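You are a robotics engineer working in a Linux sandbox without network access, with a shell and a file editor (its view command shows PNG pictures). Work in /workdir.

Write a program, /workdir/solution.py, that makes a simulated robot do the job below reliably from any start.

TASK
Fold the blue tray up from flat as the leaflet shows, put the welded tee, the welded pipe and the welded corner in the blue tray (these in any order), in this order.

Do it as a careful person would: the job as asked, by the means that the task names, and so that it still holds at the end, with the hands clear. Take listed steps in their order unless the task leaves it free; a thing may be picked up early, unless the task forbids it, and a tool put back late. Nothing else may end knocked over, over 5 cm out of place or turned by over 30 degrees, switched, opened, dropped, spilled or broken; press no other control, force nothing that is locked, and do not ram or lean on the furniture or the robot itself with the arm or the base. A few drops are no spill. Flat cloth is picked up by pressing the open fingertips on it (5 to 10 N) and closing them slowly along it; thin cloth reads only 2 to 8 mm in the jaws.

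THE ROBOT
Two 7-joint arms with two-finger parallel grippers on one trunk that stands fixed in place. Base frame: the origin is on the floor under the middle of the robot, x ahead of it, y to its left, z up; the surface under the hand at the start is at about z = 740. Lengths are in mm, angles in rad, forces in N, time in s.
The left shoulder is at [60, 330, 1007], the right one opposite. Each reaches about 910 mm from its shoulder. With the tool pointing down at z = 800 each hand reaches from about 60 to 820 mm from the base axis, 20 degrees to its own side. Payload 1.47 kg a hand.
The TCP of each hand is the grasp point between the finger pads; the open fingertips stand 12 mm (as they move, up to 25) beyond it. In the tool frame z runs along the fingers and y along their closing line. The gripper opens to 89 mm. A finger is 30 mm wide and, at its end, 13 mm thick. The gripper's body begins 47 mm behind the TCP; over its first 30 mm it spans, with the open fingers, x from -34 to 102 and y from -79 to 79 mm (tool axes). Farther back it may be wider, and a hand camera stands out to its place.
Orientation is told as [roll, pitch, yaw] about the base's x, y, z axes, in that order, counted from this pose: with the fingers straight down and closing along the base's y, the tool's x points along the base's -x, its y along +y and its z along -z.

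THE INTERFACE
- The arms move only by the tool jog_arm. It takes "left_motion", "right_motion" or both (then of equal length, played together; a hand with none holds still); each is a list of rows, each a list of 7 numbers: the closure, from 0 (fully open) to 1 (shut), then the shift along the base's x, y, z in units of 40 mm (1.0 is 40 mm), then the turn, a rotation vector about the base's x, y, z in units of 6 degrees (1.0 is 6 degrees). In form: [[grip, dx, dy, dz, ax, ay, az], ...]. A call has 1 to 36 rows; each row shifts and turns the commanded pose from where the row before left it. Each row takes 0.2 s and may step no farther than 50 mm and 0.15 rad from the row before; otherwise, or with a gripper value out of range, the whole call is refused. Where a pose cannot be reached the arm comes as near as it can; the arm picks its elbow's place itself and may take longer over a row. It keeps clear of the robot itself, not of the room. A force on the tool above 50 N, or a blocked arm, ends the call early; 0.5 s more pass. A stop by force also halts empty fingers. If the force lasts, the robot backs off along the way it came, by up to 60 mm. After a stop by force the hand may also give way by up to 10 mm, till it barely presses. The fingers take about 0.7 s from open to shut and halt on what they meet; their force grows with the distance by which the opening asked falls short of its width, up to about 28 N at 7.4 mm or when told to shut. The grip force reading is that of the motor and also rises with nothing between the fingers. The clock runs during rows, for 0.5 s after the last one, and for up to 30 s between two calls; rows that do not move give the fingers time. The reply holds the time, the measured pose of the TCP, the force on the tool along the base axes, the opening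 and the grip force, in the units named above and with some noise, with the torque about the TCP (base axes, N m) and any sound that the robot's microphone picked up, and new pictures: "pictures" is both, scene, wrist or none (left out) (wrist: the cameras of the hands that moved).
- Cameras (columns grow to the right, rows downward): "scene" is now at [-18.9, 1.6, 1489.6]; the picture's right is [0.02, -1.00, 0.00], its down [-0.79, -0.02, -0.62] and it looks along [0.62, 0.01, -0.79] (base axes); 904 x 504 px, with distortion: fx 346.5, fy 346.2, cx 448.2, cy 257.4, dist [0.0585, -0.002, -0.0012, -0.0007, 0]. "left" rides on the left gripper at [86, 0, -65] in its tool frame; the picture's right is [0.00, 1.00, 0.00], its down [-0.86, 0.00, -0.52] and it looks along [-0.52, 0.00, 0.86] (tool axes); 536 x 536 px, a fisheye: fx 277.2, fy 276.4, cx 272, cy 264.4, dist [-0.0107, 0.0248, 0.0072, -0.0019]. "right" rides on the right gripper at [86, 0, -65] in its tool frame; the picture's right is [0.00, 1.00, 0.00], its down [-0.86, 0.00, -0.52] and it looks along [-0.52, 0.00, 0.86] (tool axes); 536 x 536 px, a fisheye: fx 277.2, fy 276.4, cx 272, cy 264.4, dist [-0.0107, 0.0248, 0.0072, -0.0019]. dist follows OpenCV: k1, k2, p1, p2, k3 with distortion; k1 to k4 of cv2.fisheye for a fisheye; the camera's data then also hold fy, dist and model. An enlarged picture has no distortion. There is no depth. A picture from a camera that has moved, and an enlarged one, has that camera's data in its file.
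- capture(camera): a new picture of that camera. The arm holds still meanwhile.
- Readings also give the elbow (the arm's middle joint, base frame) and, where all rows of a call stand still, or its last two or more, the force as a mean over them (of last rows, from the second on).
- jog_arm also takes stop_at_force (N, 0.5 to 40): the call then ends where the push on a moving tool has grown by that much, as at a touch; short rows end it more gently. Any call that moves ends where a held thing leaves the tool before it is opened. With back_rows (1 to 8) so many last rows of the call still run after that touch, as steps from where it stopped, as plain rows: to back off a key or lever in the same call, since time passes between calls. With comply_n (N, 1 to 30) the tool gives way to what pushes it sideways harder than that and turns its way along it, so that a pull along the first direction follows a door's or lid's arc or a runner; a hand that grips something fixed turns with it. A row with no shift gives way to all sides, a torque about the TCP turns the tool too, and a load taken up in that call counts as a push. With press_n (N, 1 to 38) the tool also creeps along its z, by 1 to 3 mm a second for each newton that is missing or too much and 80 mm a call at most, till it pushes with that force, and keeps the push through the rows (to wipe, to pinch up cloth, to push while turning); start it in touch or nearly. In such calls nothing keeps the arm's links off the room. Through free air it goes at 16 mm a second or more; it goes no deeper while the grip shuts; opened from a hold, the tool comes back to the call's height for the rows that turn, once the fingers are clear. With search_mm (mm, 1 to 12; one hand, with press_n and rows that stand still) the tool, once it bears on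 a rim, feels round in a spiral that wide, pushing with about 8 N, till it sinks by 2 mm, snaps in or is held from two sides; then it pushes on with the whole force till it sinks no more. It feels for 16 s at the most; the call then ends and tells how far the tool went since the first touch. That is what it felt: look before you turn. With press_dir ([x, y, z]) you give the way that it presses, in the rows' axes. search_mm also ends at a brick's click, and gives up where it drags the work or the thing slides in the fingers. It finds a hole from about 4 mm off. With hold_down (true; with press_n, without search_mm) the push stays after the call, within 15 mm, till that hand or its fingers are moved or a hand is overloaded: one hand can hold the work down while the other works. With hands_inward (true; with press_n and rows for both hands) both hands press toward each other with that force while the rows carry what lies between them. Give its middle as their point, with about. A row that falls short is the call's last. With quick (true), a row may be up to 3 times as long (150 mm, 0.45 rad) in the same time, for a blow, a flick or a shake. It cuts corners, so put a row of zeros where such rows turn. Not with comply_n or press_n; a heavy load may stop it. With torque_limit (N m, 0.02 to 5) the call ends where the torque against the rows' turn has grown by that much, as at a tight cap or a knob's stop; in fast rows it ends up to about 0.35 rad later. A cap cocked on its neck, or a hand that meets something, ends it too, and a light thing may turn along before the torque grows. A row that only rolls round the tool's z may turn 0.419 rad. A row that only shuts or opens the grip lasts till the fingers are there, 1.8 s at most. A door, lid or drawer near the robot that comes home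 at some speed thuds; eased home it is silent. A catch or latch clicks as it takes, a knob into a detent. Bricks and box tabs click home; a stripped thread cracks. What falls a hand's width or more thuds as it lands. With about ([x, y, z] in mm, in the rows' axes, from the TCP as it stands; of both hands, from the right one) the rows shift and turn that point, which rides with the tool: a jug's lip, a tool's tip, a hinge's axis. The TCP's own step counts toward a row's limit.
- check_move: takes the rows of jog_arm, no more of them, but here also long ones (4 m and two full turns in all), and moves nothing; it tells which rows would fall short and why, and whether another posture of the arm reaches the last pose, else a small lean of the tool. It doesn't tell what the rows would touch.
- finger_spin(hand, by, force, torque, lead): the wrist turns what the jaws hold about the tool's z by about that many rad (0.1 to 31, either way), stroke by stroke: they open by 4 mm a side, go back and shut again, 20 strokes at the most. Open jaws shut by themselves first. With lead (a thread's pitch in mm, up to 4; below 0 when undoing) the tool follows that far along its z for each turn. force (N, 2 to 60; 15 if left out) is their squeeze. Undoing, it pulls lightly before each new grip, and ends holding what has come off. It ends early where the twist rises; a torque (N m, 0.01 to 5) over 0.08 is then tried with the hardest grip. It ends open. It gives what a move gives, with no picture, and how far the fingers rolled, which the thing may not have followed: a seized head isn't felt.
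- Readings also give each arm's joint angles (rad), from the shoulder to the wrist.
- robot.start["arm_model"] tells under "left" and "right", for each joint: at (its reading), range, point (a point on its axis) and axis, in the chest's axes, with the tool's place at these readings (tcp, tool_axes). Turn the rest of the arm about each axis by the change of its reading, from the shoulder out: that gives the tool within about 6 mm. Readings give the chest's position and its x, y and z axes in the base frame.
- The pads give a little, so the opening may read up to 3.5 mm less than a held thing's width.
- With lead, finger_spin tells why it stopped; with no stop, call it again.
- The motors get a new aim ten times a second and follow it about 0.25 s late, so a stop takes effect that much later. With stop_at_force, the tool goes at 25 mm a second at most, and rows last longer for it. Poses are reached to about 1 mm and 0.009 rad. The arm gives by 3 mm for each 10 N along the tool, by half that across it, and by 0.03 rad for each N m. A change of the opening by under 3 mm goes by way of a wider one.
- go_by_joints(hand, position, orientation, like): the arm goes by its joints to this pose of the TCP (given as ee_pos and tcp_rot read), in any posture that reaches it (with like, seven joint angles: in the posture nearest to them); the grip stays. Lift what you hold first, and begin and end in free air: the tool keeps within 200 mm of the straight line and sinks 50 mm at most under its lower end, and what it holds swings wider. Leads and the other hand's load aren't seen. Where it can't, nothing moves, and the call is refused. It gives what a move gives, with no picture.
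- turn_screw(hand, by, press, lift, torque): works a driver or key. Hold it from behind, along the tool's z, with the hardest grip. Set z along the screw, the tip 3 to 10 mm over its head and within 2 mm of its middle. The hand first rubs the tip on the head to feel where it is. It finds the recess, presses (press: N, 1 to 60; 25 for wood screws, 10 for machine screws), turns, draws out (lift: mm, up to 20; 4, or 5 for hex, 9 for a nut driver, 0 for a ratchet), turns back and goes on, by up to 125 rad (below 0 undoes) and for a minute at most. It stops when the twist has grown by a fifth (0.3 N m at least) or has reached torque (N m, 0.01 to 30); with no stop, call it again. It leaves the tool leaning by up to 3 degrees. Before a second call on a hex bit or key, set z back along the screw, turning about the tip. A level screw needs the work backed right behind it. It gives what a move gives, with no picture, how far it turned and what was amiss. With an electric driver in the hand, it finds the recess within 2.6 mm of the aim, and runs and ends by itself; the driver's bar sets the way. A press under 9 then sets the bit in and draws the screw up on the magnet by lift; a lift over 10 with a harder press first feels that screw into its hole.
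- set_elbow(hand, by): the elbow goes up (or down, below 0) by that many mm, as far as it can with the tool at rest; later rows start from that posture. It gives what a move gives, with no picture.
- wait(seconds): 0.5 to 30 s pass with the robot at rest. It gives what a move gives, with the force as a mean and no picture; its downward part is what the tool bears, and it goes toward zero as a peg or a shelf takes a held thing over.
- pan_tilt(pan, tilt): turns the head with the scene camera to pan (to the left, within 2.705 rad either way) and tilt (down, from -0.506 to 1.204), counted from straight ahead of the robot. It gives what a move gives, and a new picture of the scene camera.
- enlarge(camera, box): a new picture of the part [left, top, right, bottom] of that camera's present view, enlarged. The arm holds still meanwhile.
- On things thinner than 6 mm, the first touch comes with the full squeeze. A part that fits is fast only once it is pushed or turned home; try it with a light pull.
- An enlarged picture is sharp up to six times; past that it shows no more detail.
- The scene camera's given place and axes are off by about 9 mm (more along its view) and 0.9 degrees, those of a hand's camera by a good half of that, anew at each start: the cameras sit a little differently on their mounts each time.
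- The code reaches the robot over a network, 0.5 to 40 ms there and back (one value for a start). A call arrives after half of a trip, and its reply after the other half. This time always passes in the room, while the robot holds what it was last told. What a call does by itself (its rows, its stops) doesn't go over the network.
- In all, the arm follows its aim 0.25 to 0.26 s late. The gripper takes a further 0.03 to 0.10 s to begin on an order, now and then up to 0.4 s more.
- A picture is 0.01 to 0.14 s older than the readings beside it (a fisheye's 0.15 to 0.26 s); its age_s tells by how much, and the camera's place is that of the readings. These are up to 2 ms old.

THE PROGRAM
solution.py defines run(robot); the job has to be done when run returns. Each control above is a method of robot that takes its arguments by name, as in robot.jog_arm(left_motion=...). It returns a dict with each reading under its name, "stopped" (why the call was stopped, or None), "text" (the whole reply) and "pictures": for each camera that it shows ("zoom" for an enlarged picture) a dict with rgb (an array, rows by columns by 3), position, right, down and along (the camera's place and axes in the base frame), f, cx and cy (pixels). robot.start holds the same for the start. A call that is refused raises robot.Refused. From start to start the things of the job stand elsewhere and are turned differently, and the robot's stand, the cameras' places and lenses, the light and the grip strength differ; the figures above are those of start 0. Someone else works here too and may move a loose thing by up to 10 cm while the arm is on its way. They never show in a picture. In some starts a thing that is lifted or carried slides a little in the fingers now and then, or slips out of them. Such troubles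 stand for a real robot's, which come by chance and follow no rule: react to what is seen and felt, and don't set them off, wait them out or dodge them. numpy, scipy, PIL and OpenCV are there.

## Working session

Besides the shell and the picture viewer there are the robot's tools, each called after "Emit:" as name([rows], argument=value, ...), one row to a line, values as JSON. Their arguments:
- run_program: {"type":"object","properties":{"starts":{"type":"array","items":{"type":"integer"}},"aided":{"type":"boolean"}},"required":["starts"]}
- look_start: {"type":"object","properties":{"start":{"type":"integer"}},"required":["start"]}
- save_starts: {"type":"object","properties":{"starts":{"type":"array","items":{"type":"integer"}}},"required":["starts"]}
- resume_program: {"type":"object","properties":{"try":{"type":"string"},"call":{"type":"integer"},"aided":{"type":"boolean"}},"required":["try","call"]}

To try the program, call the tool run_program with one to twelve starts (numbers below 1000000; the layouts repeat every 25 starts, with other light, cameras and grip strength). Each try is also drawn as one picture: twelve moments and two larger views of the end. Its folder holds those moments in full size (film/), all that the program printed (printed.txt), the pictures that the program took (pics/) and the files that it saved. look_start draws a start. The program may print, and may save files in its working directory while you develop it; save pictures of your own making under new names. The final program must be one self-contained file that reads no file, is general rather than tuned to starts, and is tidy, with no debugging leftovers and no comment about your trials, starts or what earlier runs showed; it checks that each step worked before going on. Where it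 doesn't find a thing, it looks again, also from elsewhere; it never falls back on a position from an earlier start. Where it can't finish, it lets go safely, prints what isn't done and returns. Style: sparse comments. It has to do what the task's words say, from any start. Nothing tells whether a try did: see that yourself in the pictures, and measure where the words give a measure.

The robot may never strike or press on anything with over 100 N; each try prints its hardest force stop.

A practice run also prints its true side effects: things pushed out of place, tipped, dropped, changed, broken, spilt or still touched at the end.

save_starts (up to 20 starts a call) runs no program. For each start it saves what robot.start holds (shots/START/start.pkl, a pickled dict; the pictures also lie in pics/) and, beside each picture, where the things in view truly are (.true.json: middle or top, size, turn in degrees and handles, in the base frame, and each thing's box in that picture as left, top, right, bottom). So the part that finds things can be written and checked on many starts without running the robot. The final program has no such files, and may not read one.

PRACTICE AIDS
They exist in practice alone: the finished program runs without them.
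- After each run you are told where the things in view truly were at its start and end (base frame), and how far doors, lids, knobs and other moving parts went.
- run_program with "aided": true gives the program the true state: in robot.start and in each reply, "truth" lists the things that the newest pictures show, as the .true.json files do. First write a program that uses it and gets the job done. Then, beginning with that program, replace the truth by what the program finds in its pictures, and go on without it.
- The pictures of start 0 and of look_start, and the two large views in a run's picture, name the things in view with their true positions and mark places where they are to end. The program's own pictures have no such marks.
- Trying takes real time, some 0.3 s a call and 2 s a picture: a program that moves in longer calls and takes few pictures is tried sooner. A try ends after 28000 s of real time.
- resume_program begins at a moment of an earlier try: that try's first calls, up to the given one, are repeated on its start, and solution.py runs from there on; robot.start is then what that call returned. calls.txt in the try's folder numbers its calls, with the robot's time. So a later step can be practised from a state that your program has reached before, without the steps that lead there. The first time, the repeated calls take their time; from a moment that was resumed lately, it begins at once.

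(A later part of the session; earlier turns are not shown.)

```bash
cd /workdir/runs; sed -n '22,36p;60,63p' 093_start8/trace.txt | cut -c1-130; sed -n '22,34p' 093_start4/trace.txt | cut -c1-130; ls 093_start4/film 093_start8/film | head -30; grep -n 'trace' ../src/x_job.py | head
```

```text
31 jog_ l [497.1 147.2  25.6] [ 4.9 -1.7 -0.8] w70.2 r [743.2 116.   34.5] [-4.4 -0.1  3.5] w89.2 | [-0.8  0.7  1.1  2.4 -1.7  0.6
32 jog_ l [492.3 145.9  24.5] [ 3.1 -0.7 18.7] w59.8 r [741.9 114.9  31.6] [-1.9  1.9  2.1] w89.7 | [-0.8  0.7  1.1  2.4 -1.7  0.5
33 wait l [492.  145.8  20.3] [ 4.5 -4.5  6.1] w61.4 r [742.8 114.5  30.9] [-3.5  0.2  1.7] w89.7 | [-0.8  0.7  1.1  2.4 -1.7  0.5
34 jog_ l [487.3 146.6  15.6] [11.2 -6.1 15.2] w62.3 r [741.9 115.8  32.1] [-7.5 -0.4  4.9] w89.9 | [-0.8  0.7  1.1  2.4 -1.8  0.5
35 wait l [486.4 147.3  13.7] [ 9.2 -4.1 14.6] w62.3 r [741.2 116.4  32.3] [-5.2  0.4  3.4] w89.9 | [-0.8  0.7  1.1  2.4 -1.8  0.5
36 jog_ l [484.9 146.2  10.7] [14.1 -3.5 27.2] w62.6 r [740.7 116.8  32.4] [-8.8 -0.5  5.8] w89.9 | [-0.8  0.7  1.1  2.4 -1.8  0.5
37 wait l [483.6 146.1   9.6] [14.6 -6.3 12.8] w63.1 r [740.1 117.6  32.6] [-11.5  -1.1   5.8] w89.9 | [-0.8  0.7  1.1  2.4 -1.8  
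38 jog_ l [482.5 144.9   7.2] [16.7 -6.4 17.6] w62.9 r [739.6 118.   32.4] [-15.4  -1.6   8.8] w89.9 | [-0.8  0.8  1.1  2.4 -1.8  
39 wait l [482.  145.    7.6] [17.8 -8.  11.6] w62.4 r [739.2 118.2  32.2] [-13.3  -0.4   6.8] w89.9 | [-0.8  0.8  1.1  2.4 -1.8  
40 jog_ l [481.8 144.7   5.1] [20.5 -7.8 22.1] w64.0 r [739.  118.4  32.2] [-16.   -1.4  10.6] w89.9 | [-0.8  0.8  1.1  2.4 -1.8  
41 wait l [481.2 144.4   5. ] [20.2 -5.7 28.7] w64.0 r [738.6 118.4  32.4] [-17.6  -1.7  11.9] w89.9 | [-0.8  0.8  1.1  2.4 -1.8  
42 jog_ l [480.9 144.    5.6] [16.8 -4.3 15.2] w63.5 r [738.6 118.7  32.3] [-19.7  -2.4  12.8] w89.9 | [-0.8  0.8  1.1  2.4 -1.8  
43 wait l [480.8 143.2   5.9] [18.4 -7.2 16.5] w63.2 r [738.6 118.7  32.3] [-22.4  -2.7  13.2] w89.9 | [-0.8  0.8  1.1  2.4 -1.8  
44 jog_ l [480.2 142.6   4.8] [24.3 -6.  16.2] w64.5 r [738.6 118.6  32.2] [-21.9  -0.9  14.6] w89.9 | [-0.8  0.8  1.1  2.4 -1.8  
45 wait l [466.2 143.1  -2.1] [ 4.7 -1.9 10.6] w68.1 r [742.  117.4  31.8] [-12.4   1.2  13. ] w89.9 | [-0.8  0.8  1.1  2.4 -1.8  
69 wait l [423.4 130.4  -3.9] [-2.5  1.1  7.3] w68.7 r [744.3 115.4  31.9] [ 0.1  0.6 -0.1] w88.7 | [-0.8  0.7  1.2  2.5 -1.9  0.7
70 jog_ l [413.  132.1  23. ] [-3.  -0.4  6.9] w60.7 r [730.1 114.8  57.4] [-0.6  0.2 -0.7] w88.7 | [-0.9  0.6  1.3  2.6 -1.8  0.6
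71 jog_ l [415.  132.   23.8] [-0.8 -0.5  4.9] w59.3 r [729.6 114.3  57.6] [ 0.7 -0.7 -0.1] w88.7 | [-0.9  0.6  1.3  2.6 -1.7  0.6
72 jog_ l [398.2 249.1 115.6] [-0.5  0.1 -0.5] w57.5 r [730.1 114.2  57.6] [-0.2 -0.4 -0.1] w88.7 | [-1.9  0.8  2.   2.8 -1.3  0.7
31 wait l [452.6  59.7   8.3] [ 0.9 -1.9  4.3] w64.1 r [755.6  71.   33.9] [-0.1 -1.3  0.7] w88.9 | [-0.5  0.7  1.1  2.3 -1.7  0.6
32 jog_ l [444.6  60.    0.9] [ 1.2 -1.6 13.2] w68.5 r [754.6  71.1  34.9] [-4.3 -0.8  2. ] w89.0 | [-0.5  0.7  1.1  2.4 -1.8  0.6
33 wait l [444.7  59.8   0.3] [ 1.6 -0.7 16.3] w69.7 r [755.7  70.2  34. ] [-1.3 -0.7  0.9] w89.1 | [-0.5  0.7  1.1  2.4 -1.8  0.6
34 jog_ l [446.7  59.3   4.8] [ 0.  -1.   4.3] w66.1 r [755.6  71.1  33.8] [-0.4 -0.6 -0.5] w89.1 | [-0.5  0.8  1.1  2.4 -1.7  0.6
35 wait l [447.8  58.7   5.9] [ 1.3 -3.2  4.7] w66.1 r [755.4  71.4  34.6] [ 0.2 -0.6  0.6] w89.1 | [-0.5  0.8  1.1  2.4 -1.7  0.6
36 jog_ l [448.3  57.    7.5] [ 0.5  1.8 13.3] w65.0 r [755.5  70.6  33.5] [ 0.5 -0.1  0.5] w89.1 | [-0.5  0.8  1.1  2.4 -1.7  0.6
37 wait l [448.7  56.4   7.8] [ 1.9 -2.8 10.6] w65.4 r [755.4  70.7  33.7] [ 1.5 -0.2 -0.6] w89.1 | [-0.5  0.8  1.1  2.4 -1.7  0.6
38 jog_ l [452.   53.7  12.3] [ 1.5 -1.2  5. ] w65.0 r [755.3  70.7  33.8] [-0.4  0.3 -0.1] w89.1 | [-0.5  0.7  1.1  2.3 -1.7  0.6
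39 wait l [452.4  52.5  11.9] [ 2.  -2.2  3.9] w62.8 r [755.3  70.6  33.8] [-1.   0.4  0.7] w89.1 | [-0.5  0.8  1.1  2.3 -1.7  0.6
40 jog_ l [447.2  56.2  28.7] [ 0.8 -0.9  0.2] w66.0 r [749.1  69.1  49.7] [-0.1  0.1  1.2] w89.1 | [-0.6  0.7  1.1  2.4 -1.6  0.6
41 jog_ l [443.6  56.5  40.1] [-0.4  0.1  0.5] w58.4 r [740.   67.7  57.1] [ 0.3 -0.4 -0.9] w89.1 | [-0.6  0.6  1.2  2.4 -1.6  0.6
42 jog_ l [428.5 180.5 130.3] [0.5 0.1 0.4] w58.4 r [739.9  68.   57. ] [ 0.5  0.4 -1. ] w89.1 | [-1.6  0.7  1.9  2.7 -1.2  0.6 -2
43 jog_ l [428.7 180.  131. ] [-1.   0.  -0.5] w58.4 r [ 537.6 -331.8  216.3] [-0.1  0.9  0.4] w89.1 | [-1.6  0.7  1.9  2.7 -1.2  
093_start4/film:
00_0s.png
01_13s.png
02_34s.png
03_48s.png
04_62s.png
05_77s.png
06_97s.png
07_116s.png
08_128s.png
09_146s.png
10_166s.png
11_181s.png

093_start8/film:
00_0s.png
01_33s.png
02_54s.png
03_80s.png
04_99s.png
05_146s.png
06_185s.png
07_233s.png
08_281s.png
09_359s.png
10_415s.png
11_442s.png
27:    import traceback, sys
29:    except Exception: print(*traceback.format_exc().split('\n')[-8:], sep='\n')
64:_TR = open('trace.txt', 'w', buffering=1)
```

```bash
cd /workdir/src; ls -la; wc -l *.py; cat d_free.py; cat x_run.py
```

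```text
total 180
drwxr-xr-x 2 agent agent  4096 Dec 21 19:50 .
drwxr-xr-x 9 agent agent  4096 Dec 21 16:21 ..
-rw-r--r-- 1 agent agent  9605 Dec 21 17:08 a_base.py
-rw-r--r-- 1 agent agent  7430 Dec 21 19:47 b_tray.py
-rw-r--r-- 1 agent agent  4496 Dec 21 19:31 c_eyes.py
-rw-r--r-- 1 agent agent 13995 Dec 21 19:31 c_see.py
-rw-r--r-- 1 agent agent 14977 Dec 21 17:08 d_fold.py
-rw-r--r-- 1 agent agent 12286 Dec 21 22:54 d_free.py
-rwxr-xr-x 1 agent agent   163 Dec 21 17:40 dev.sh
-rw-r--r-- 1 agent agent  4390 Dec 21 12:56 e_parts.py
-rw-r--r-- 1 agent agent  9064 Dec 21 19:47 f_job.py
-rwxr-xr-x 1 agent agent   105 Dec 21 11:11 mk.sh
-rw-r--r-- 1 agent agent   895 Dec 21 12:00 ortho.py
-rw-r--r-- 1 agent agent   774 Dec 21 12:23 rec.py
-rw-r--r-- 1 agent agent   191 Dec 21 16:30 resume.py
-rw-r--r-- 1 agent agent   132 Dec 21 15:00 sub.py
-rw-r--r-- 1 agent agent  1184 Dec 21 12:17 t1.py
-rw-r--r-- 1 agent agent  1128 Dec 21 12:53 t2.py
-rw-r--r-- 1 agent agent   605 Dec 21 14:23 t3.py
-rw-r--r-- 1 agent agent   903 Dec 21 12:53 t_load.py
-rw-r--r-- 1 agent agent  1284 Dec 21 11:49 x_click.py
-rw-r--r-- 1 agent agent   486 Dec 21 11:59 x_close.py
-rw-r--r-- 1 agent agent  3084 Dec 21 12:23 x_fold.py
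-rw-r--r-- 1 agent agent  2744 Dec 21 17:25 x_jam.py
-rw-r--r-- 1 agent agent  4091 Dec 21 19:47 x_job.py
-rw-r--r-- 1 agent agent  2119 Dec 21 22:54 x_run.py
-rw-r--r-- 1 agent agent  2035 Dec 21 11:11 x_survey.py
-rw-r--r-- 1 agent agent   895 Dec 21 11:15 y_truth.py
-rw-r--r-- 1 agent agent  4137 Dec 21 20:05 z_dbg.py
   241 a_base.py
   168 b_tray.py
    84 c_eyes.py
   270 c_see.py
   321 d_fold.py
   235 d_free.py
    83 e_parts.py
   194 f_job.py
    14 ortho.py
    15 rec.py
     3 resume.py
     2 sub.py
    18 t1.py
    11 t2.py
    11 t3.py
    13 t_load.py
    18 x_click.py
     7 x_close.py
    50 x_fold.py
    44 x_jam.py
    77 x_job.py
    31 x_run.py
    34 x_survey.py
    15 y_truth.py
    47 z_dbg.py
  2006 total


SLOT_X, SLOT_Y = 35.5, 101.5


def under(tray, leaflet, margin=10):
    """The blank's rim points that lie behind the leaflet's foot, or nearly so, in the leaflet's axes."""
    points = leaflet.local(tray.points())
    return points[(points[:, 0] > -margin) & (np.abs(points[:, 1]) < leaflet.HALF + margin)]


def find_slots(view, tray, end):
    """The blank, moved to where a close view shows the two slots at one end of its floor."""
    grid = np.stack(np.meshgrid(np.arange(-85, 86.0), SLOT_Y * end + np.arange(-40, 41.0), CARD), axis=-1)[:, :, 0]
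    tint = cv2.blur(np.nan_to_num(view.read(view.tint, view.project(tray.centre + grid @ tray.rot.T))), (27, 3))
    dip = np.minimum(np.roll(tint, 6, axis=0), np.roll(tint, -6, axis=0)) - tint
    wide = cv2.dilate(dip, np.ones((3, 1)))
    pairs = np.minimum(wide[:, :-71], wide[:, 71:])[8:-8]
    if pairs.max() < 0.15 * np.median(tint):
        raise Trouble('the slots are not to be seen')
    row, column = np.unravel_index(np.argmax(pairs), pairs.shape)
    near, far = (grid[row + 6 + np.argmax(dip[row + 6:row + 11, c]), c] for c in (column, column + 71))
    turned = tray.shifted((0, 0, heading(far - near) / 2))
    return turned.shifted((*(tray.at(*(near + far) / 2) - turned.at(0, SLOT_Y * end, CARD))[:2], 0))


class Edge:
    """A hand that leans outward, told by its fingertips' lowest edge: both, or the one finger that it is rolled onto."""

    def __init__(self, arms, hand, out, lean, width, camera_below=True, finger=0):
        self.arms, self.hand, self.grip, self.yaw = arms, hand, closure(width), heading(-out)
        self.tilt = rx(-5 * finger) @ ry(-lean) @ rz(0 if camera_below else 180) @ DOWN
        self.corner = vec(15 if camera_below else -15, finger * (width / 2 + 6.5), finger_length(self.grip))

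    def pose(self, point, drawn_back=0):
        rot = rz(self.yaw) @ self.tilt
        return point - rot @ (self.corner + UP * drawn_back), rot, self.grip

    def where(self):
        place, rot = self.arms.pose(self.hand)
        return place + rot @ self.corner

    def force(self):
        return self.arms.force(self.hand)

    def torque(self):
        """About the edge's middle, in N m and in level axes that turn with the hand."""
        lever = (self.where() - self.arms.pose(self.hand)[0]) / 1000
        return (self.arms.state[self.hand + '_torque'] - np.cross(lever, self.force())) @ rz(self.yaw)

    def corrected(self, force):
        """The way to an aim that changes the force on the edge by so much."""
        step = -0.8 * self.arms.give(self.hand, force)
        place, rot = self.arms.aim[self.hand]
        return [self.pose(place + rot @ self.corner + step * min(1, 12 / norm(step)))]


def body(pose):
    boxes = [np.stack(np.meshgrid(*(np.linspace(*span, 6) for span in box)), axis=-1) for box in HAND_BODY]
    return pose[0] + np.reshape(boxes, (-1, 3)) @ pose[1].T


class Tug:
    """One hand holds the leaflet back, the other draws the blank out from under it, by a slot or by friction."""

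    def __init__(self, arms, eyes, tray, table, home):
        self.arms, self.eyes, self.tray, self.table, self.home = arms, eyes, tray, table, home
        self.leaflet = table.leaflet
        depths, places, _ = under(tray, self.leaflet).T
        self.pinch = np.average(places, weights=(depths + 10) ** 2)
        facing = tray.rot[:, 1] @ self.leaflet.rot[:, 0]
        self.end, self.slotted = -np.sign(facing), abs(facing) > 0.55
        self.plan()

    def slot(self, finger):
        return self.tray.at(SLOT_X * finger * self.end, SLOT_Y * self.end, CARD)

    def holds(self):
        """Where the blank may be taken, and with which finger; the best place first."""
        if self.slotted:
            return sorted(((self.slot(f), f) for f in SIGNS), key=lambda hold: self.leaflet.local(hold[0])[0])
        spots = [self.leaflet.at(-x, self.pinch + y, CARD) for x in range(130, 260, 10) for y in range(-100, 101, 10)]
        return sorted(((spot, 0) for spot in spots if self.room(spot) > 15),
                      key=lambda hold: 3 * abs(self.leaflet.local(hold[0])[1] - self.pinch) - self.room(hold[0]))

    def room(self, spot):
        """How far both fingers can slide away from the leaflet on the blank."""
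        return next(d for d in range(0, 600, 5)
                    if not all(self.tray.covers(spot + self.leaflet.rot @ vec(-d, 40 * s, 0)) for s in SIGNS))

    def opposite(self, point):
        return np.clip(self.leaflet.local(point)[1] if self.slotted else self.pinch, -148, 148)

    def post(self, gap=0, height=14):
        """Where the holding hand stands at the leaflet's foot."""
        return self.leaflet.at(-gap, self.line, height)

    def plan(self):
        arms, back = self.arms, self.leaflet.rot[:, 0]
        out = self.tray.rot[:, 1] * self.end if self.slotted else -back
        for self.spot, self.finger in self.holds():
            self.line = self.opposite(self.spot)
            first = nearer_hand(400 * out - self.post())
            for hand in first, OTHER[first]:
                self.hook = Edge(arms, hand, out, 22 if self.slotted else 30, 58, finger=self.finger)
                self.fence = Edge(arms, OTHER[hand], -back, 35, OPENING, camera_below=False)
                if (clearance(self.hook.pose(self.spot), body(self.way_in()[-1])) > 18
                        and arms.reaches(self.fence.hand, *self.way_in(), self.fence.pose(self.post(-10)))):
                    return
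        raise Trouble('the leaflet is out of reach')

    def way_in(self):
        side = SIDE[self.fence.hand]
        return [(vec(540, 330 * side, 960), rz(100 * side) @ DOWN, 0), *(self.fence.pose(self.post(30, z)) for z in (150, 16))]

    def aside(self, point):
        return self.hook.pose(point + (0, 110 * SIDE[self.hook.hand], 0), 100)

    def sight(self):
        points = [self.tray.at(s * 50, SLOT_Y * self.end, 0) for s in SIGNS]
        self.tray = find_slots(self.eyes.around(self.hook.hand, points, 45, 1), self.tray, self.end)
        self.spot = self.slot(self.finger)

    def bear(self, seconds, ways):
        """Moves hands that bear on things and lets their forces settle. False if a jolt ended either early."""
        try:
            self.arms.both(ways, step=4)
        except Trouble:
            return False
        if self.arms.call('wait', seconds=seconds)['stopped']:
            self.arms.aim.update({hand: self.arms.pose(hand) for hand in ways})
            return False
        return True

    def take_hold(self):
        """Sets the fingertips down, just inside the slot if it is by one."""
        arms, hook = self.arms, self.hook
        arms.move(self.fence.hand, *self.way_in())
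        back = self.leaflet.rot[:, 0] * np.clip(self.leaflet.local(self.home.at(0, self.pinch, 0))[0], -15, 30)
        self.leaflet, self.tray, self.spot = self.leaflet.shifted(back), self.tray.shifted(back), self.spot + back
        arms.move(self.fence.hand, self.fence.pose(self.post()), step=8)
        arms.move(hook.hand, self.aside(self.spot), hook.pose(self.spot, 40))
        arms.settle(*HANDS)
        way = [hook.pose(self.spot - arms.give(hook.hand, UP * 10))]
        if self.slotted:
            self.sight()
            for _ in range(2):
                out = self.tray.rot[:, 1] * self.end
                hook.yaw = heading(-out)
                arms.move(hook.hand, hook.pose(self.spot - out * 10 + UP * 14), step=20)
                self.sight()
            way = [hook.pose(self.spot + out * d - arms.give(hook.hand, UP * force - out * pull))
                   for d, force, pull in ((-7, 0, 0), (-7, 7, 0), (2, 9, 3))]
        self.bear(0.5, {hook.hand: way})

    def slacken(self, press):
        for _ in range(3):
            self.bear(0.5, {self.hook.hand: self.hook.corrected(UP * press - self.hook.force()),
                            self.fence.hand: [self.fence.pose(self.post())]})

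    def follow(self):
        """Sets the holding hand opposite the pulling one again."""
        self.slacken(15)
        back = self.fence.pose(self.post(7))
        self.line = self.opposite(self.hook.where())
        self.bear(0.5, {self.fence.hand: [back, self.fence.pose(self.post(7)), self.fence.pose(self.post())]})

    def draw(self):
        """Pulls square to the leaflet while the blank swings round; gently while it jolts."""
        arms, hook, fence, axes = self.arms, self.hook, self.fence, self.leaflet.rot
        start = taut = hook.where()
        pivot, began, strength = self.leaflet.at(0, self.pinch, 0), arms.state['clock'], 0.5
        skew = hook.yaw - heading(pivot - start)
        room = 80 if self.slotted else self.room(self.spot) + 6
        while (arms.state['clock'] < began + ROUND and norm(hook.where() - taut) < 45
               and (start - hook.where()) @ axes[:, 0] < room and self.table.margin(hook.where()) > 10):
            if strength > 0.9 and abs(self.opposite(hook.where()) - self.line) > 25:
                self.follow()
            (pull, lateral, press), held = hook.force() @ axes, max(0, -fence.force() @ axes[:, 0])
            if held > 10 * strength:
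                taut = hook.where()
            pull_to = pull + np.clip(strength * (PULL if self.slotted else 24) - pull, -12, 8)
            press_to = 25 if self.slotted else 22 + 0.6 * pull_to
            span, across, _ = (self.post() - hook.where()) @ axes
            lateral_to = pull_to * (across - np.clip(across, -32, 32)) / span
            if strength < 0.7 or abs(self.leaflet.local(hook.where())[1] - self.pinch) < 10:
                lateral_to = np.clip(lateral, -4, 4)
            change = vec(pull_to - pull, np.clip(lateral_to - lateral, -6, 6), press_to - press)
            if self.slotted:
                hook.yaw = skew + heading(pivot - hook.where())
            calm = self.bear(1 if norm(change) > 5 else 4 if norm(change) > 2.5 else 15, {
                fence.hand: [fence.pose(self.post() - arms.give(fence.hand, axes @ vec(-0.6, 0, 0.55) * held))],
                hook.hand: hook.corrected(axes @ change)})
            strength = min(1, strength + (0.15 if norm(change) < 9 else 0.03)) if calm else 0.35
            WATCH_TUG(self, strength)
        WATCH_TUG(self, strength, 'end slack %.0f run %.0f/%d edge %.0f' % (norm(hook.where() - taut), (start - hook.where()) @ axes[:, 0], room, self.table.margin(hook.where())))

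    def let_go(self):
        arms, hook, fence = self.arms, self.hook, self.fence
        self.slacken(2)
        arms.both({edge.hand: [edge.pose(edge.where() + UP * 5, 25)] for edge in (hook, fence)}, step=10)
        hook.yaw = self.leaflet.yaw + np.clip(hook.yaw - self.leaflet.yaw, -45, 45)
        arms.move(hook.hand, self.aside(hook.where() + (20, 0, 0)))
        arms.move(fence.hand, *self.way_in()[1::-1])


def tug(arms, eyes, tray, table, home):
    hands = Tug(arms, eyes, tray, table, home)
    hands.take_hold()
    hands.draw()
    hands.let_go()


def misplaced(leaflet, home):
    middles = [thing.at(Leaflet.DEPTH / 2, 0, 0) for thing in (leaflet, home)]
    return norm(middles[0] - middles[1]) > 30 or abs(leaflet.yaw - home.yaw) > 12


def put_back(arms, leaflet, home):
    """Slides the leaflet, held lightly between its board's side edges."""
    edges = {hand: Edge(arms, hand, -leaflet.rot[:, 0], 45, 0, camera_below=False) for hand in HANDS}

    def poses(hand, easel, *spots):
        edges[hand].yaw = easel.yaw
        return [edges[hand].pose(easel.at(x, (Leaflet.HALF + 13 + gap) * SIDE[hand], z)) for x, gap, z in spots]

    for hand, side in SIDE.items():
        arms.move(hand, (vec(540, 330 * side, 960), rz(100 * side) @ DOWN, 1), *poses(hand, leaflet, (-30, 30, 120), (20, 30, 50)))
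    arms.settle(*HANDS)
    arms.both({hand: poses(hand, leaflet, (20, 25, 14), (20, -6, 14)) for hand in HANDS}, step=6)
    count = int(norm((home.pose() - leaflet.pose()) * (1, 1, 4)) / 6) + 2
    easels = [leaflet.moved(*pose) for pose in np.linspace(leaflet.pose(), home.pose(), count)]
    arms.both({hand: [poses(hand, easel, (20, -6, 14))[0] for easel in easels] + STILL * 2 for hand in HANDS})
    arms.both({hand: poses(hand, home, (20, 15, 16)) for hand in HANDS}, step=4)
    arms.both({hand: poses(hand, home, (20, 25, 60), (-50, 30, 130)) for hand in HANDS})
PULL, ROUND = 35, 450
LAST = [-99, 0]
def truth_now(eyes):
    TRUTH.pop('leaflet', None); _note(eyes.arms.robot.capture(camera='scene'))
    return true_tray(), true_leaflet() if 'leaflet' in TRUTH else None
def state(t, l): return ' '.join(['T %d %d %d' % (*t.centre[:2], t.yaw)] + ['%s=%.0f' % (k[0], v) for k, v in t.bend.items() if abs(v) > 6] + (['L %d %d %d' % (*l.centre[:2], l.yaw)] + ['%s:%.0f@%.0f' % (n[0][0], p[:, 0].max(), p[:, 1].mean()) for n, p in overlaps(t, l).items()] if l else []))
def WATCH_TUG(g, strength, end=''):
    arms = g.arms; LAST[1] += 1
    if arms.state['clock'] < LAST[0] + (70 if strength > .7 else 8) and not end: return
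    LAST[:] = arms.state['clock'], 0
    t, l = truth_now(g.eyes)
    H = t.local(g.hook.where()); H[1] = abs(H[1]) - SLOT_Y; H[0] = abs(H[0]) - SLOT_X * g.slotted; I = lambda v: np.round(v).astype(int); L = g.leaflet
    print(arms.n, 't=%.0f s%.1f' % (arms.state['clock'], strength), 'H', I(H), I(g.hook.force() @ L.rot), 'dy%.0f' % wrap(g.hook.yaw + 90 * g.slotted - t.yaw, 180), 'F', I((l or L).local(g.fence.where())), I(g.fence.force() @ L.rot), 'e%.0f' % (1000 * g.fence.torque()[2] / max(3, norm(g.fence.force()))), state(t, l), end)
_fs = find_slots
def find_slots(view, tray, end):
    r = _fs(view, tray, end); t = true_tray()
    return r
def MAIN(robot):
    job = Job(robot); arms = job.arms; home = None
    arms.rest(*HANDS); job.eyes.turn_head(0, 0.9); backs = 0
    for k in range(24):
        job.glance(); tray, l = job.tray, job.table.leaflet; home = home or l
        print('==', arms.n, 't=%.0f' % arms.state['clock'], state(tray, l), '| true', state(*truth_now(job.eyes)))
        topview(job, 'top%02d.png' % k)
        pinched = len(under(tray, l, 3))
        if arms.state['clock'] > 520 or k == 7: break
        if misplaced(l, home) and backs < 1 and (pinched or not len(under(tray, home))):
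            print('put back'); backs += 1; job.attempt(put_back, arms, l, home); continue
        if not pinched: break
        LAST[0] = arms.state['clock'] - 40; backs = 0
        job.attempt(tug, arms, job.eyes, tray, job.table, home)
```

```bash
cd /workdir/src; cat a_base.py; cat f_job.py
```

```text
"""Folds the blue tray from its flat blank and puts the three welded parts in it."""
import copy
import re
from collections import Counter
from functools import partial

import cv2
import numpy as np
from scipy.ndimage import map_coordinates
from scipy.optimize import least_squares
from scipy.spatial.transform import Rotation

HANDS = ('left', 'right')
OTHER = {'left': 'right', 'right': 'left'}
SIDE = {'left': 1, 'right': -1}
DOWN = np.diag([-1.0, 1.0, -1.0])
UP = np.array([0.0, 0.0, 1.0])
STILL = [(None, None, None)]
OPENING = 89.0
TABLE = 740.0
POSTURE = [-1.6, 0.6, 1.6, 2.1, -0.5, 1.2, -2.4]
HAND_BODY = [[(-8, 8), (-81, 81), (-100, -36)], [(-38, 38), (-50, 50), (-260, -47)], [(68, 104), (-16, 16), (-104, -60)],
             [(25, 70), (-6, 6), (-130, -90)], [(-67, -30), (-22, 22), (-145, -95)]]
JOINT_GIVE = np.array([0.5, 0.74, 1.66, 2.08, 5.5, 1.77, 0.0]) * 1e-6


class Trouble(Exception):
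    """A step went wrong; the hands have to be freed before anything else is tried."""


class GiveUp(Exception):
    """The job cannot be finished."""


def vec(*values):
    return np.array(values, float)


def sin(degrees):
    return np.sin(np.radians(degrees))


def cos(degrees):
    return np.cos(np.radians(degrees))


def turn(rotvec):
    return Rotation.from_rotvec(rotvec).as_matrix()


def rx(degrees):
    return turn([np.radians(degrees), 0, 0])


def ry(degrees):
    return turn([0, np.radians(degrees), 0])


def rz(degrees):
    return turn([0, 0, np.radians(degrees)])


def wrap(degrees, period=360):
    return (degrees + period / 2) % period - period / 2


def norm(v):
    return np.linalg.norm(v, axis=-1)


def closure(width):
    return float(np.clip(1 - width / OPENING, 0, 1))


def finger_length(grip):
    """How far the fingertips stand beyond the TCP."""
    return np.interp(grip, [0, 0.125, 0.25, 0.375, 0.5, 0.75, 1], [12.4, 16.3, 19.5, 22, 23.9, 25.3, 24.5])


def tip_at(point, rot, grip, finger=0):
    """The waypoint that puts one finger's inner tip edge (0: the middle between both) at a point."""
    return point - rot @ vec(0, finger * OPENING / 2 * (1 - grip), finger_length(grip)), rot, grip


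def shoulder(hand):
    return vec(60, 330 * SIDE[hand], TABLE)


def nearer_hand(place):
    return 'left' if place[1] > 0 else 'right'


def heading(way):
    return np.degrees(np.arctan2(way[1], way[0]))


def wrist_yaw(hand, place, line):
    """The yaw, within the wrist's range at that place, that makes the fingers close along a heading."""
    return wrap(line + 90 - (middle := heading(place - shoulder(hand)) + 100 * SIDE[hand]), 180) + middle


def clearance(pose, points):
    """How far a hand in that pose stays from the points, and all but its fingers from the table."""
    place, rot, grip = pose
    half = OPENING / 2 * (1 - grip)
    boxes = np.array([[(-15, 15), (-half - 13, half + 13), (-5, finger_length(grip))],
                      [(-12, 12), (-half - 30, half + 30), (-47, -5)], *HAND_BODY])
    local = ((points - place) @ rot)[:, None]
    gap = norm(np.maximum(np.maximum(boxes[..., 0] - local, local - boxes[..., 1]), 0)).min(initial=99)
    return min(gap, place[2] - TABLE + (boxes[2:] * rot[2][:, None]).min(axis=2).sum(axis=1).min())


class Arms:
    """Keeps the readings and the commanded poses, and turns waypoints (place, axes, closure) into rows."""

    def __init__(self, robot):
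        self.robot = robot
        self.state = dict(robot.start)
        self.aim = {h: self.pose(h) for h in HANDS}
        self.grip = {h: closure(self.width(h)) for h in HANDS}
        self.clicks = 0

    def call(self, control, **args):
        reply = getattr(self.robot, control)(**args)
        self.state.update(reply)
        self.clicks += sum(line.count('click') for line in reply['text'].split('\n') if line.startswith('heard'))
        return reply

    def pose(self, hand):
        rot = Rotation.from_euler('xyz', self.state[hand + '_tcp_rot']).as_matrix() @ DOWN
        return vec(*self.state[hand + '_ee_pos']), rot

    def force(self, hand):
        return vec(*self.state[hand + '_contact_force'])

    def width(self, hand):
        return self.state[hand + '_gripper_width']

    def joints(self, hand):
        """Point and axis of every joint, from the shoulder out, and the fingertip, in the chest's axes."""
        model = self.state['arm_model'][hand]
        rot, shift, joints = np.eye(3), np.zeros(3), []
        for point, axis, at, now in zip(model['point'], model['axis'], model['at'], self.state[hand + '_joint angles']):
            point, axis = rot @ point + shift, rot @ axis
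            joints.append((point, axis))
            step = turn(axis * (now - at))
            rot, shift = step @ rot, step @ (shift - point) + point
        along = rot @ model['tool_axes'][2]
        return joints, rot @ model['tcp'] + shift + 24 * along, along

    def give(self, hand, force):
        """How far the fingertip yields to a force on it."""
        joints, tip, along = self.joints(hand)
        jacobian = np.array([np.cross(axis, tip - point) for point, axis in joints]).T
        return (jacobian * JOINT_GIVE @ jacobian.T + 0.16 * np.outer(along, along) + 0.04 * np.eye(3)) @ force

    def rows(self, hand, way, step, swing):
        (place, rot), grip = self.aim[hand], self.grip[hand]
        rows = []
        for to_place, to_rot, to_grip in way:
            to_place = place if to_place is None else to_place
            to_rot = rot if to_rot is None else to_rot
            grip = grip if to_grip is None else to_grip
            shift, angle = to_place - place, Rotation.from_matrix(to_rot @ rot.T).as_rotvec()
            count = int(max(1, np.ceil(max(norm(shift) / step, norm(angle) / swing))))
            rows += [[float(v) for v in (grip, *shift / count / 40, *np.degrees(angle) / count / 6)]] * count
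            place, rot = to_place, to_rot
        return rows, (place, rot), grip

    def both(self, ways, step=40, swing=0.14, carrying=False):
        """Plays the hands' waypoints together. False if a carried thing left the fingers."""
        plans = {h: self.rows(h, way, step, swing) for h, way in ways.items()}
        count = max(len(rows) for rows, _, _ in plans.values())
        for hand, (rows, self.aim[hand], self.grip[hand]) in plans.items():
            rows += [[self.grip[hand], 0, 0, 0, 0, 0, 0]] * (count - len(rows))
        for first in range(0, count, 36):
            reply = self.call('jog_arm', **{h + '_motion': plan[0][first:first + 36] for h, plan in plans.items()})
            short = [float(mm) + 60 * float(rad) for mm, rad in re.findall(r'short by ([\d.]+) mm and ([\d.]+) rad', reply['text'])]
            stopped = reply['stopped'] or ('out of reach' if max(short, default=0) > 6 else None)
            if not stopped:
                continue
            self.aim.update({h: self.pose(h) for h in plans})
            if 'left the tool' not in stopped:
                raise Trouble(stopped)
            if carrying:
                return False
            return self.both({h: [(*plan[1], plan[2])] for h, plan in plans.items()}, step, swing)
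        return True

    def move(self, hand, *way, **how):
        return self.both({hand: way}, **how)

    def feel(self, hand, place, force):
        """Goes toward a place till something is touched. Returns how far short of it the hand stopped."""
        rows, self.aim[hand], _ = self.rows(hand, [(place, None, None)], 5, 1)
        reply = self.call('jog_arm', stop_at_force=force, **{hand + '_motion': rows})
        if reply['stopped']:
            self.aim[hand] = self.pose(hand)
        return norm(self.aim[hand][0] - place)

    def reaches(self, hand, *way):
        rows = self.rows(hand, way, 150, 0.5)[0]
        return 'every row is in reach' in self.robot.check_move(**{hand + '_motion': rows})['text']

    def settle(self, *hands):
        """In free air: takes the poses that the hands really have as the commanded ones."""
        self.both({h: STILL * 2 for h in hands})
        self.aim.update({h: self.pose(h) for h in hands})

    def unwind(self, hand, place, rot):
        """Goes to a pose in free air by the joints, into the arm's usual posture."""
        angles = Rotation.from_matrix(rot @ DOWN).as_euler('xyz')
        self.call('go_by_joints', hand=hand, position=place.tolist(), orientation=angles.tolist(), like=POSTURE)
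        self.settle(hand)

    def rest(self, *hands):
        """Puts hands out to the sides, where their cameras look at the middle of the table."""
        for hand in hands:
            side, here = SIDE[hand], self.pose(hand)[0]
            place = vec(440, 460 * side, 1000)
            if norm(here - place) < 5:
                continue
            if here[2] < 1000:
                try:
                    self.move(hand, (vec(*here[:2], max(here[2], 900)), None, None), (vec(480, 300 * side, 980), None, 0))
                except Trouble:
                    pass
            self.unwind(hand, place, rx(-40 * side) @ rz(15 * side) @ DOWN)

    def withdraw(self):
        """Opens the fingers a little and takes both hands straight up, whatever they were doing."""
        for hand in HANDS:
            for _ in range(4):
                place, rot = self.aim[hand] = self.pose(hand)
                if place[2] > TABLE + 125:
                    break
                try:
                    self.move(hand, (None, None, closure(self.width(hand) + 14)), *STILL * 2)
                    self.move(hand, (vec(*place[:2], TABLE + 140), None, None), step=15)
                except Trouble:
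                    pass


# Half sizes of the rectangles round the blank that have to be free of parts while it is slid and while it is folded.
SLIDING_ROOM = ((170, 205), (105, 320), (210, 110))
FOLDING_ROOM = ((175, 205), (100, 370), (210, 110))


class Job:
    def __init__(self, robot):
        self.arms = Arms(robot)
        self.eyes = Eyes(self.arms)
        self.tray = self.table = None
        self.parts, self.inside = [], []
        self.locked = set()

    def look(self):
        self.arms.rest(*HANDS)
        self.tray = self.eyes.measure(self.tray)

    def glance(self):
        """Finds the flat blank, the table and the leaflet in pictures of one moment."""
        self.arms.rest(*HANDS)
        self.tray = self.eyes.calibrate(self.eyes.search(Tray(0, 0, 0)), roving=())
        self.table = Table(self.eyes.wide())

    def survey(self):
        """Finds the table, the leaflet and the parts that are not in the tray."""
        self.look()
        self.table = Table(self.eyes.wide())
        missing = [name for name in PRISMS if all(name != part.name for part in self.inside)]
        self.parts = self.eyes.find_parts(self.table, self.things(), missing)

    def things(self, *parts):
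        return [self.tray, *parts] + ([self.table.leaflet] if self.table.leaflet else [])

    def attempt(self, step, *args):
        """Runs a step. If it goes wrong, the fingers let go and the hands rise."""
        try:
            step(*args)
            return True
        except Trouble as trouble:
            print(f'{step.__name__}: {trouble}')
            self.arms.withdraw()
            return False

    def stations(self):
        """The poses through which the blank slides to where both hands can work on it."""
        front = self.table.front(40)
        x = front + 170 if front < 345 else min(front + 110, max(500, front + 85))
        goal, now = vec(max(x, 470), 40, 0), self.tray.pose()
        count = int(max(abs(now[2]) / 12, norm(goal[:2] - now[:2]) / 40)) + 1
        return np.linspace(now, goal, count + 1)

    def in_the_way(self, place, stations, margin=0):
        rooms = [(station, SLIDING_ROOM) for station in stations] + [(stations[-1], FOLDING_ROOM)]
        return any(np.all(np.abs(Thing(*station).local(place)[:2]) < vec(*half) + margin)
                   for station, halves in rooms for half in halves)

    def parking_place(self, hand, part, stations):
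        """The nearest free place out of the blank's way, else one from where the other hand can take the part on."""
        others = cloud(self.things(*[p for p in self.parts if p.name != part.name]))
        places = [place for place in (vec(x, y, TABLE) for x in range(360, 720, 20) for y in range(-610, 611, 20))
                  if self.table.margin(place) > 55 and 330 < norm(place - shoulder(hand)) < 630
                  and norm((others - place)[:, :2]).min() > 65]
        places = ([place for place in places if not self.in_the_way(place, stations, 15)]
                  or [place for place in places if place[1] * SIDE[hand] < -25])
        if not places:
            raise Trouble(f'no room to put the {part.name} aside')
        place = min(places, key=lambda place: norm(place - part.centre))
        swing = heading(place - shoulder(hand)) - heading(part.centre - shoulder(hand))
        return part.moved(*place[:2], part.yaw + swing)

    def shift_part(self, part, stations=None):
        """Puts a part in the tray, or aside if the blank has stations to pass or the part is too far off for that."""
        hand, others = nearer_hand(part.centre), [p for p in self.parts if p is not part]
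        hover(self.arms, hand, part.centre, 130, self.things(*self.parts))
        views = [self.eyes.around(hand, [part.centre], 75, 0.8)]
        part = max(climb(part, views, (4, 2, 1, 0.5)), read_part([part.name], part.centre, views),
                   key=lambda p: likeness(p, views))
        if coverage(part, views) < 0.7:
            raise Trouble(f'the {part.name} is not where it was')
        grasp = plan_grasp(self.arms, hand, part, self.things(*others))
        aside = stations is not None or grasp.lean
        if aside:
            goal = self.parking_place(hand, part, self.stations()[-1:] if stations is None else stations)
        else:
            goal = goal_in_tray(hand, grasp, self.tray, self.inside)
        pick(self.arms, hand, grasp)
        bring(self.arms, hand, grasp, goal, 0 if aside else CARD)
        if not aside:
            self.inside.append(goal)

    def place_blank(self):
        for _ in range(12):
            self.survey()
            stations = self.stations()
            blocking = [part for part in self.parts if self.in_the_way(part.centre, stations)]
            if blocking:
                self.attempt(self.shift_part, min(blocking, key=lambda part: part.centre[0]), stations)
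            elif np.any(np.abs(stations[-1] - stations[0]) > (8, 20, 4)):
                self.attempt(carry, self.arms, self.tray, stations[1:])
                self.tray = self.tray.moved(*stations[-1])
            else:
                return
        raise GiveUp('the blank could not be slid to a place to fold it')

    def close_end(self, hand):
        arms, tray, end, other = self.arms, self.tray, SIDE[hand], OTHER[hand]
        (hold_end if -end in self.locked else brace_ears)(arms, tray, other)
        clicks = arms.clicks
        pinched = (pinch_end if tray.bend['outer', end] > 80 else roll_end)(arms, tray, hand)
        let_go(arms, other)
        if pinched:
            press_home(arms, tray, hand)
        if arms.clicks > clicks:
            self.locked.add(end)
        leave_end(arms, hand)

    def next_fold(self, tried):
        """The step that the tray needs next, with its arguments, and the bends that it should leave."""
        bend, given = self.tray.bend, (self.arms, self.tray)
        self.locked = {end for end in self.locked if bend['outer', end] > 80}
        ends = [((self.close_end, hand), {(name, end): 90 for name in ('outer', 'strip', 'inner')}, end)
                for hand, end in SIDE.items() if end not in self.locked]
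        for step, expected, end in ends:
            if bend['outer', end] > 25:
                return step, expected
        if not self.locked:
            if min(bend['wall', s] for s in SIGNS) < 6:
                return (prise_walls, *given, tried[prise_walls]), {('wall', s): 11 for s in SIGNS}
            for hand, side in SIDE.items():
                if bend['wall', side] < 65:
                    return (raise_wall, *given, hand), {('wall', side): 82}
        for hand, end in SIDE.items():
            sides = [s for s in (-1, 1) if bend['ear', s, end] < (84 if tried[fold_ears] < 6 else 70)]
            if sides:
                return (fold_ears, *given, hand, sides), {('ear', s, end): 90 for s in sides}
        if not self.locked:
            if min(self.tray.flap(e) for e in SIGNS) < 7:
                return (prise_flaps, *given, tried[prise_flaps]), {('inner', e): 13 for e in SIGNS}
            if min(bend['wall', s] for s in SIGNS) < 79.5 and tried[tuck_walls] < 2:
                return (tuck_walls, *given, 'left', SIGNS), {('wall', s): 82 for s in SIGNS}
        return ends[0][:2] if ends else (None, None)

    def fold(self):
        tried = Counter()
        while True:
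            step, expected = self.next_fold(tried)
            if not step:
                return
            tried[step[0]] += 1
            if tried[step[0]] > 8:
                raise GiveUp(f'{step[0].__name__} failed again and again')
            if self.attempt(*step):
                self.tray = self.tray.bent(expected)
            self.look()

    def check_inside(self):
        """Looks down into the tray and notes which parts lie there."""
        hover(self.arms, 'left', self.tray.at(40, 0, 0), 190, self.things())
        view = self.eyes.around('left', self.tray.solids(), 10, 0.8)
        self.inside = read_contents(self.tray, view, self.inside)

    def fill(self):
        for _ in range(12):
            self.survey()
            if self.parts:
                if self.attempt(self.shift_part, min(self.parts, key=lambda part: part.centre[0])):
                    continue
            self.attempt(self.check_inside)
            if len(self.inside) == len(PRISMS):
                return
        raise GiveUp('not all parts were found and moved')

    def work(self):
        self.arms.rest(*HANDS)
        self.eyes.turn_head(0, 0.9)
        self.tray = self.eyes.calibrate(self.eyes.search(Tray(0, 0, 0)))
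        self.place_blank()
        self.tray = self.eyes.calibrate(self.tray)
        self.fold()
        self.fill()


def run(robot):
    job = Job(robot)
    try:
        job.work()
    except (GiveUp, Trouble, robot.Refused) as reason:
        job.arms.withdraw()
        left = ['folding the tray'] * (len(job.locked) < 2)
        left += [f'the {name}' for name in PRISMS if all(name != part.name for part in job.inside)]
        print(f'Not done: {", ".join(left)} ({reason}).')
    job.arms.rest(*HANDS)
```

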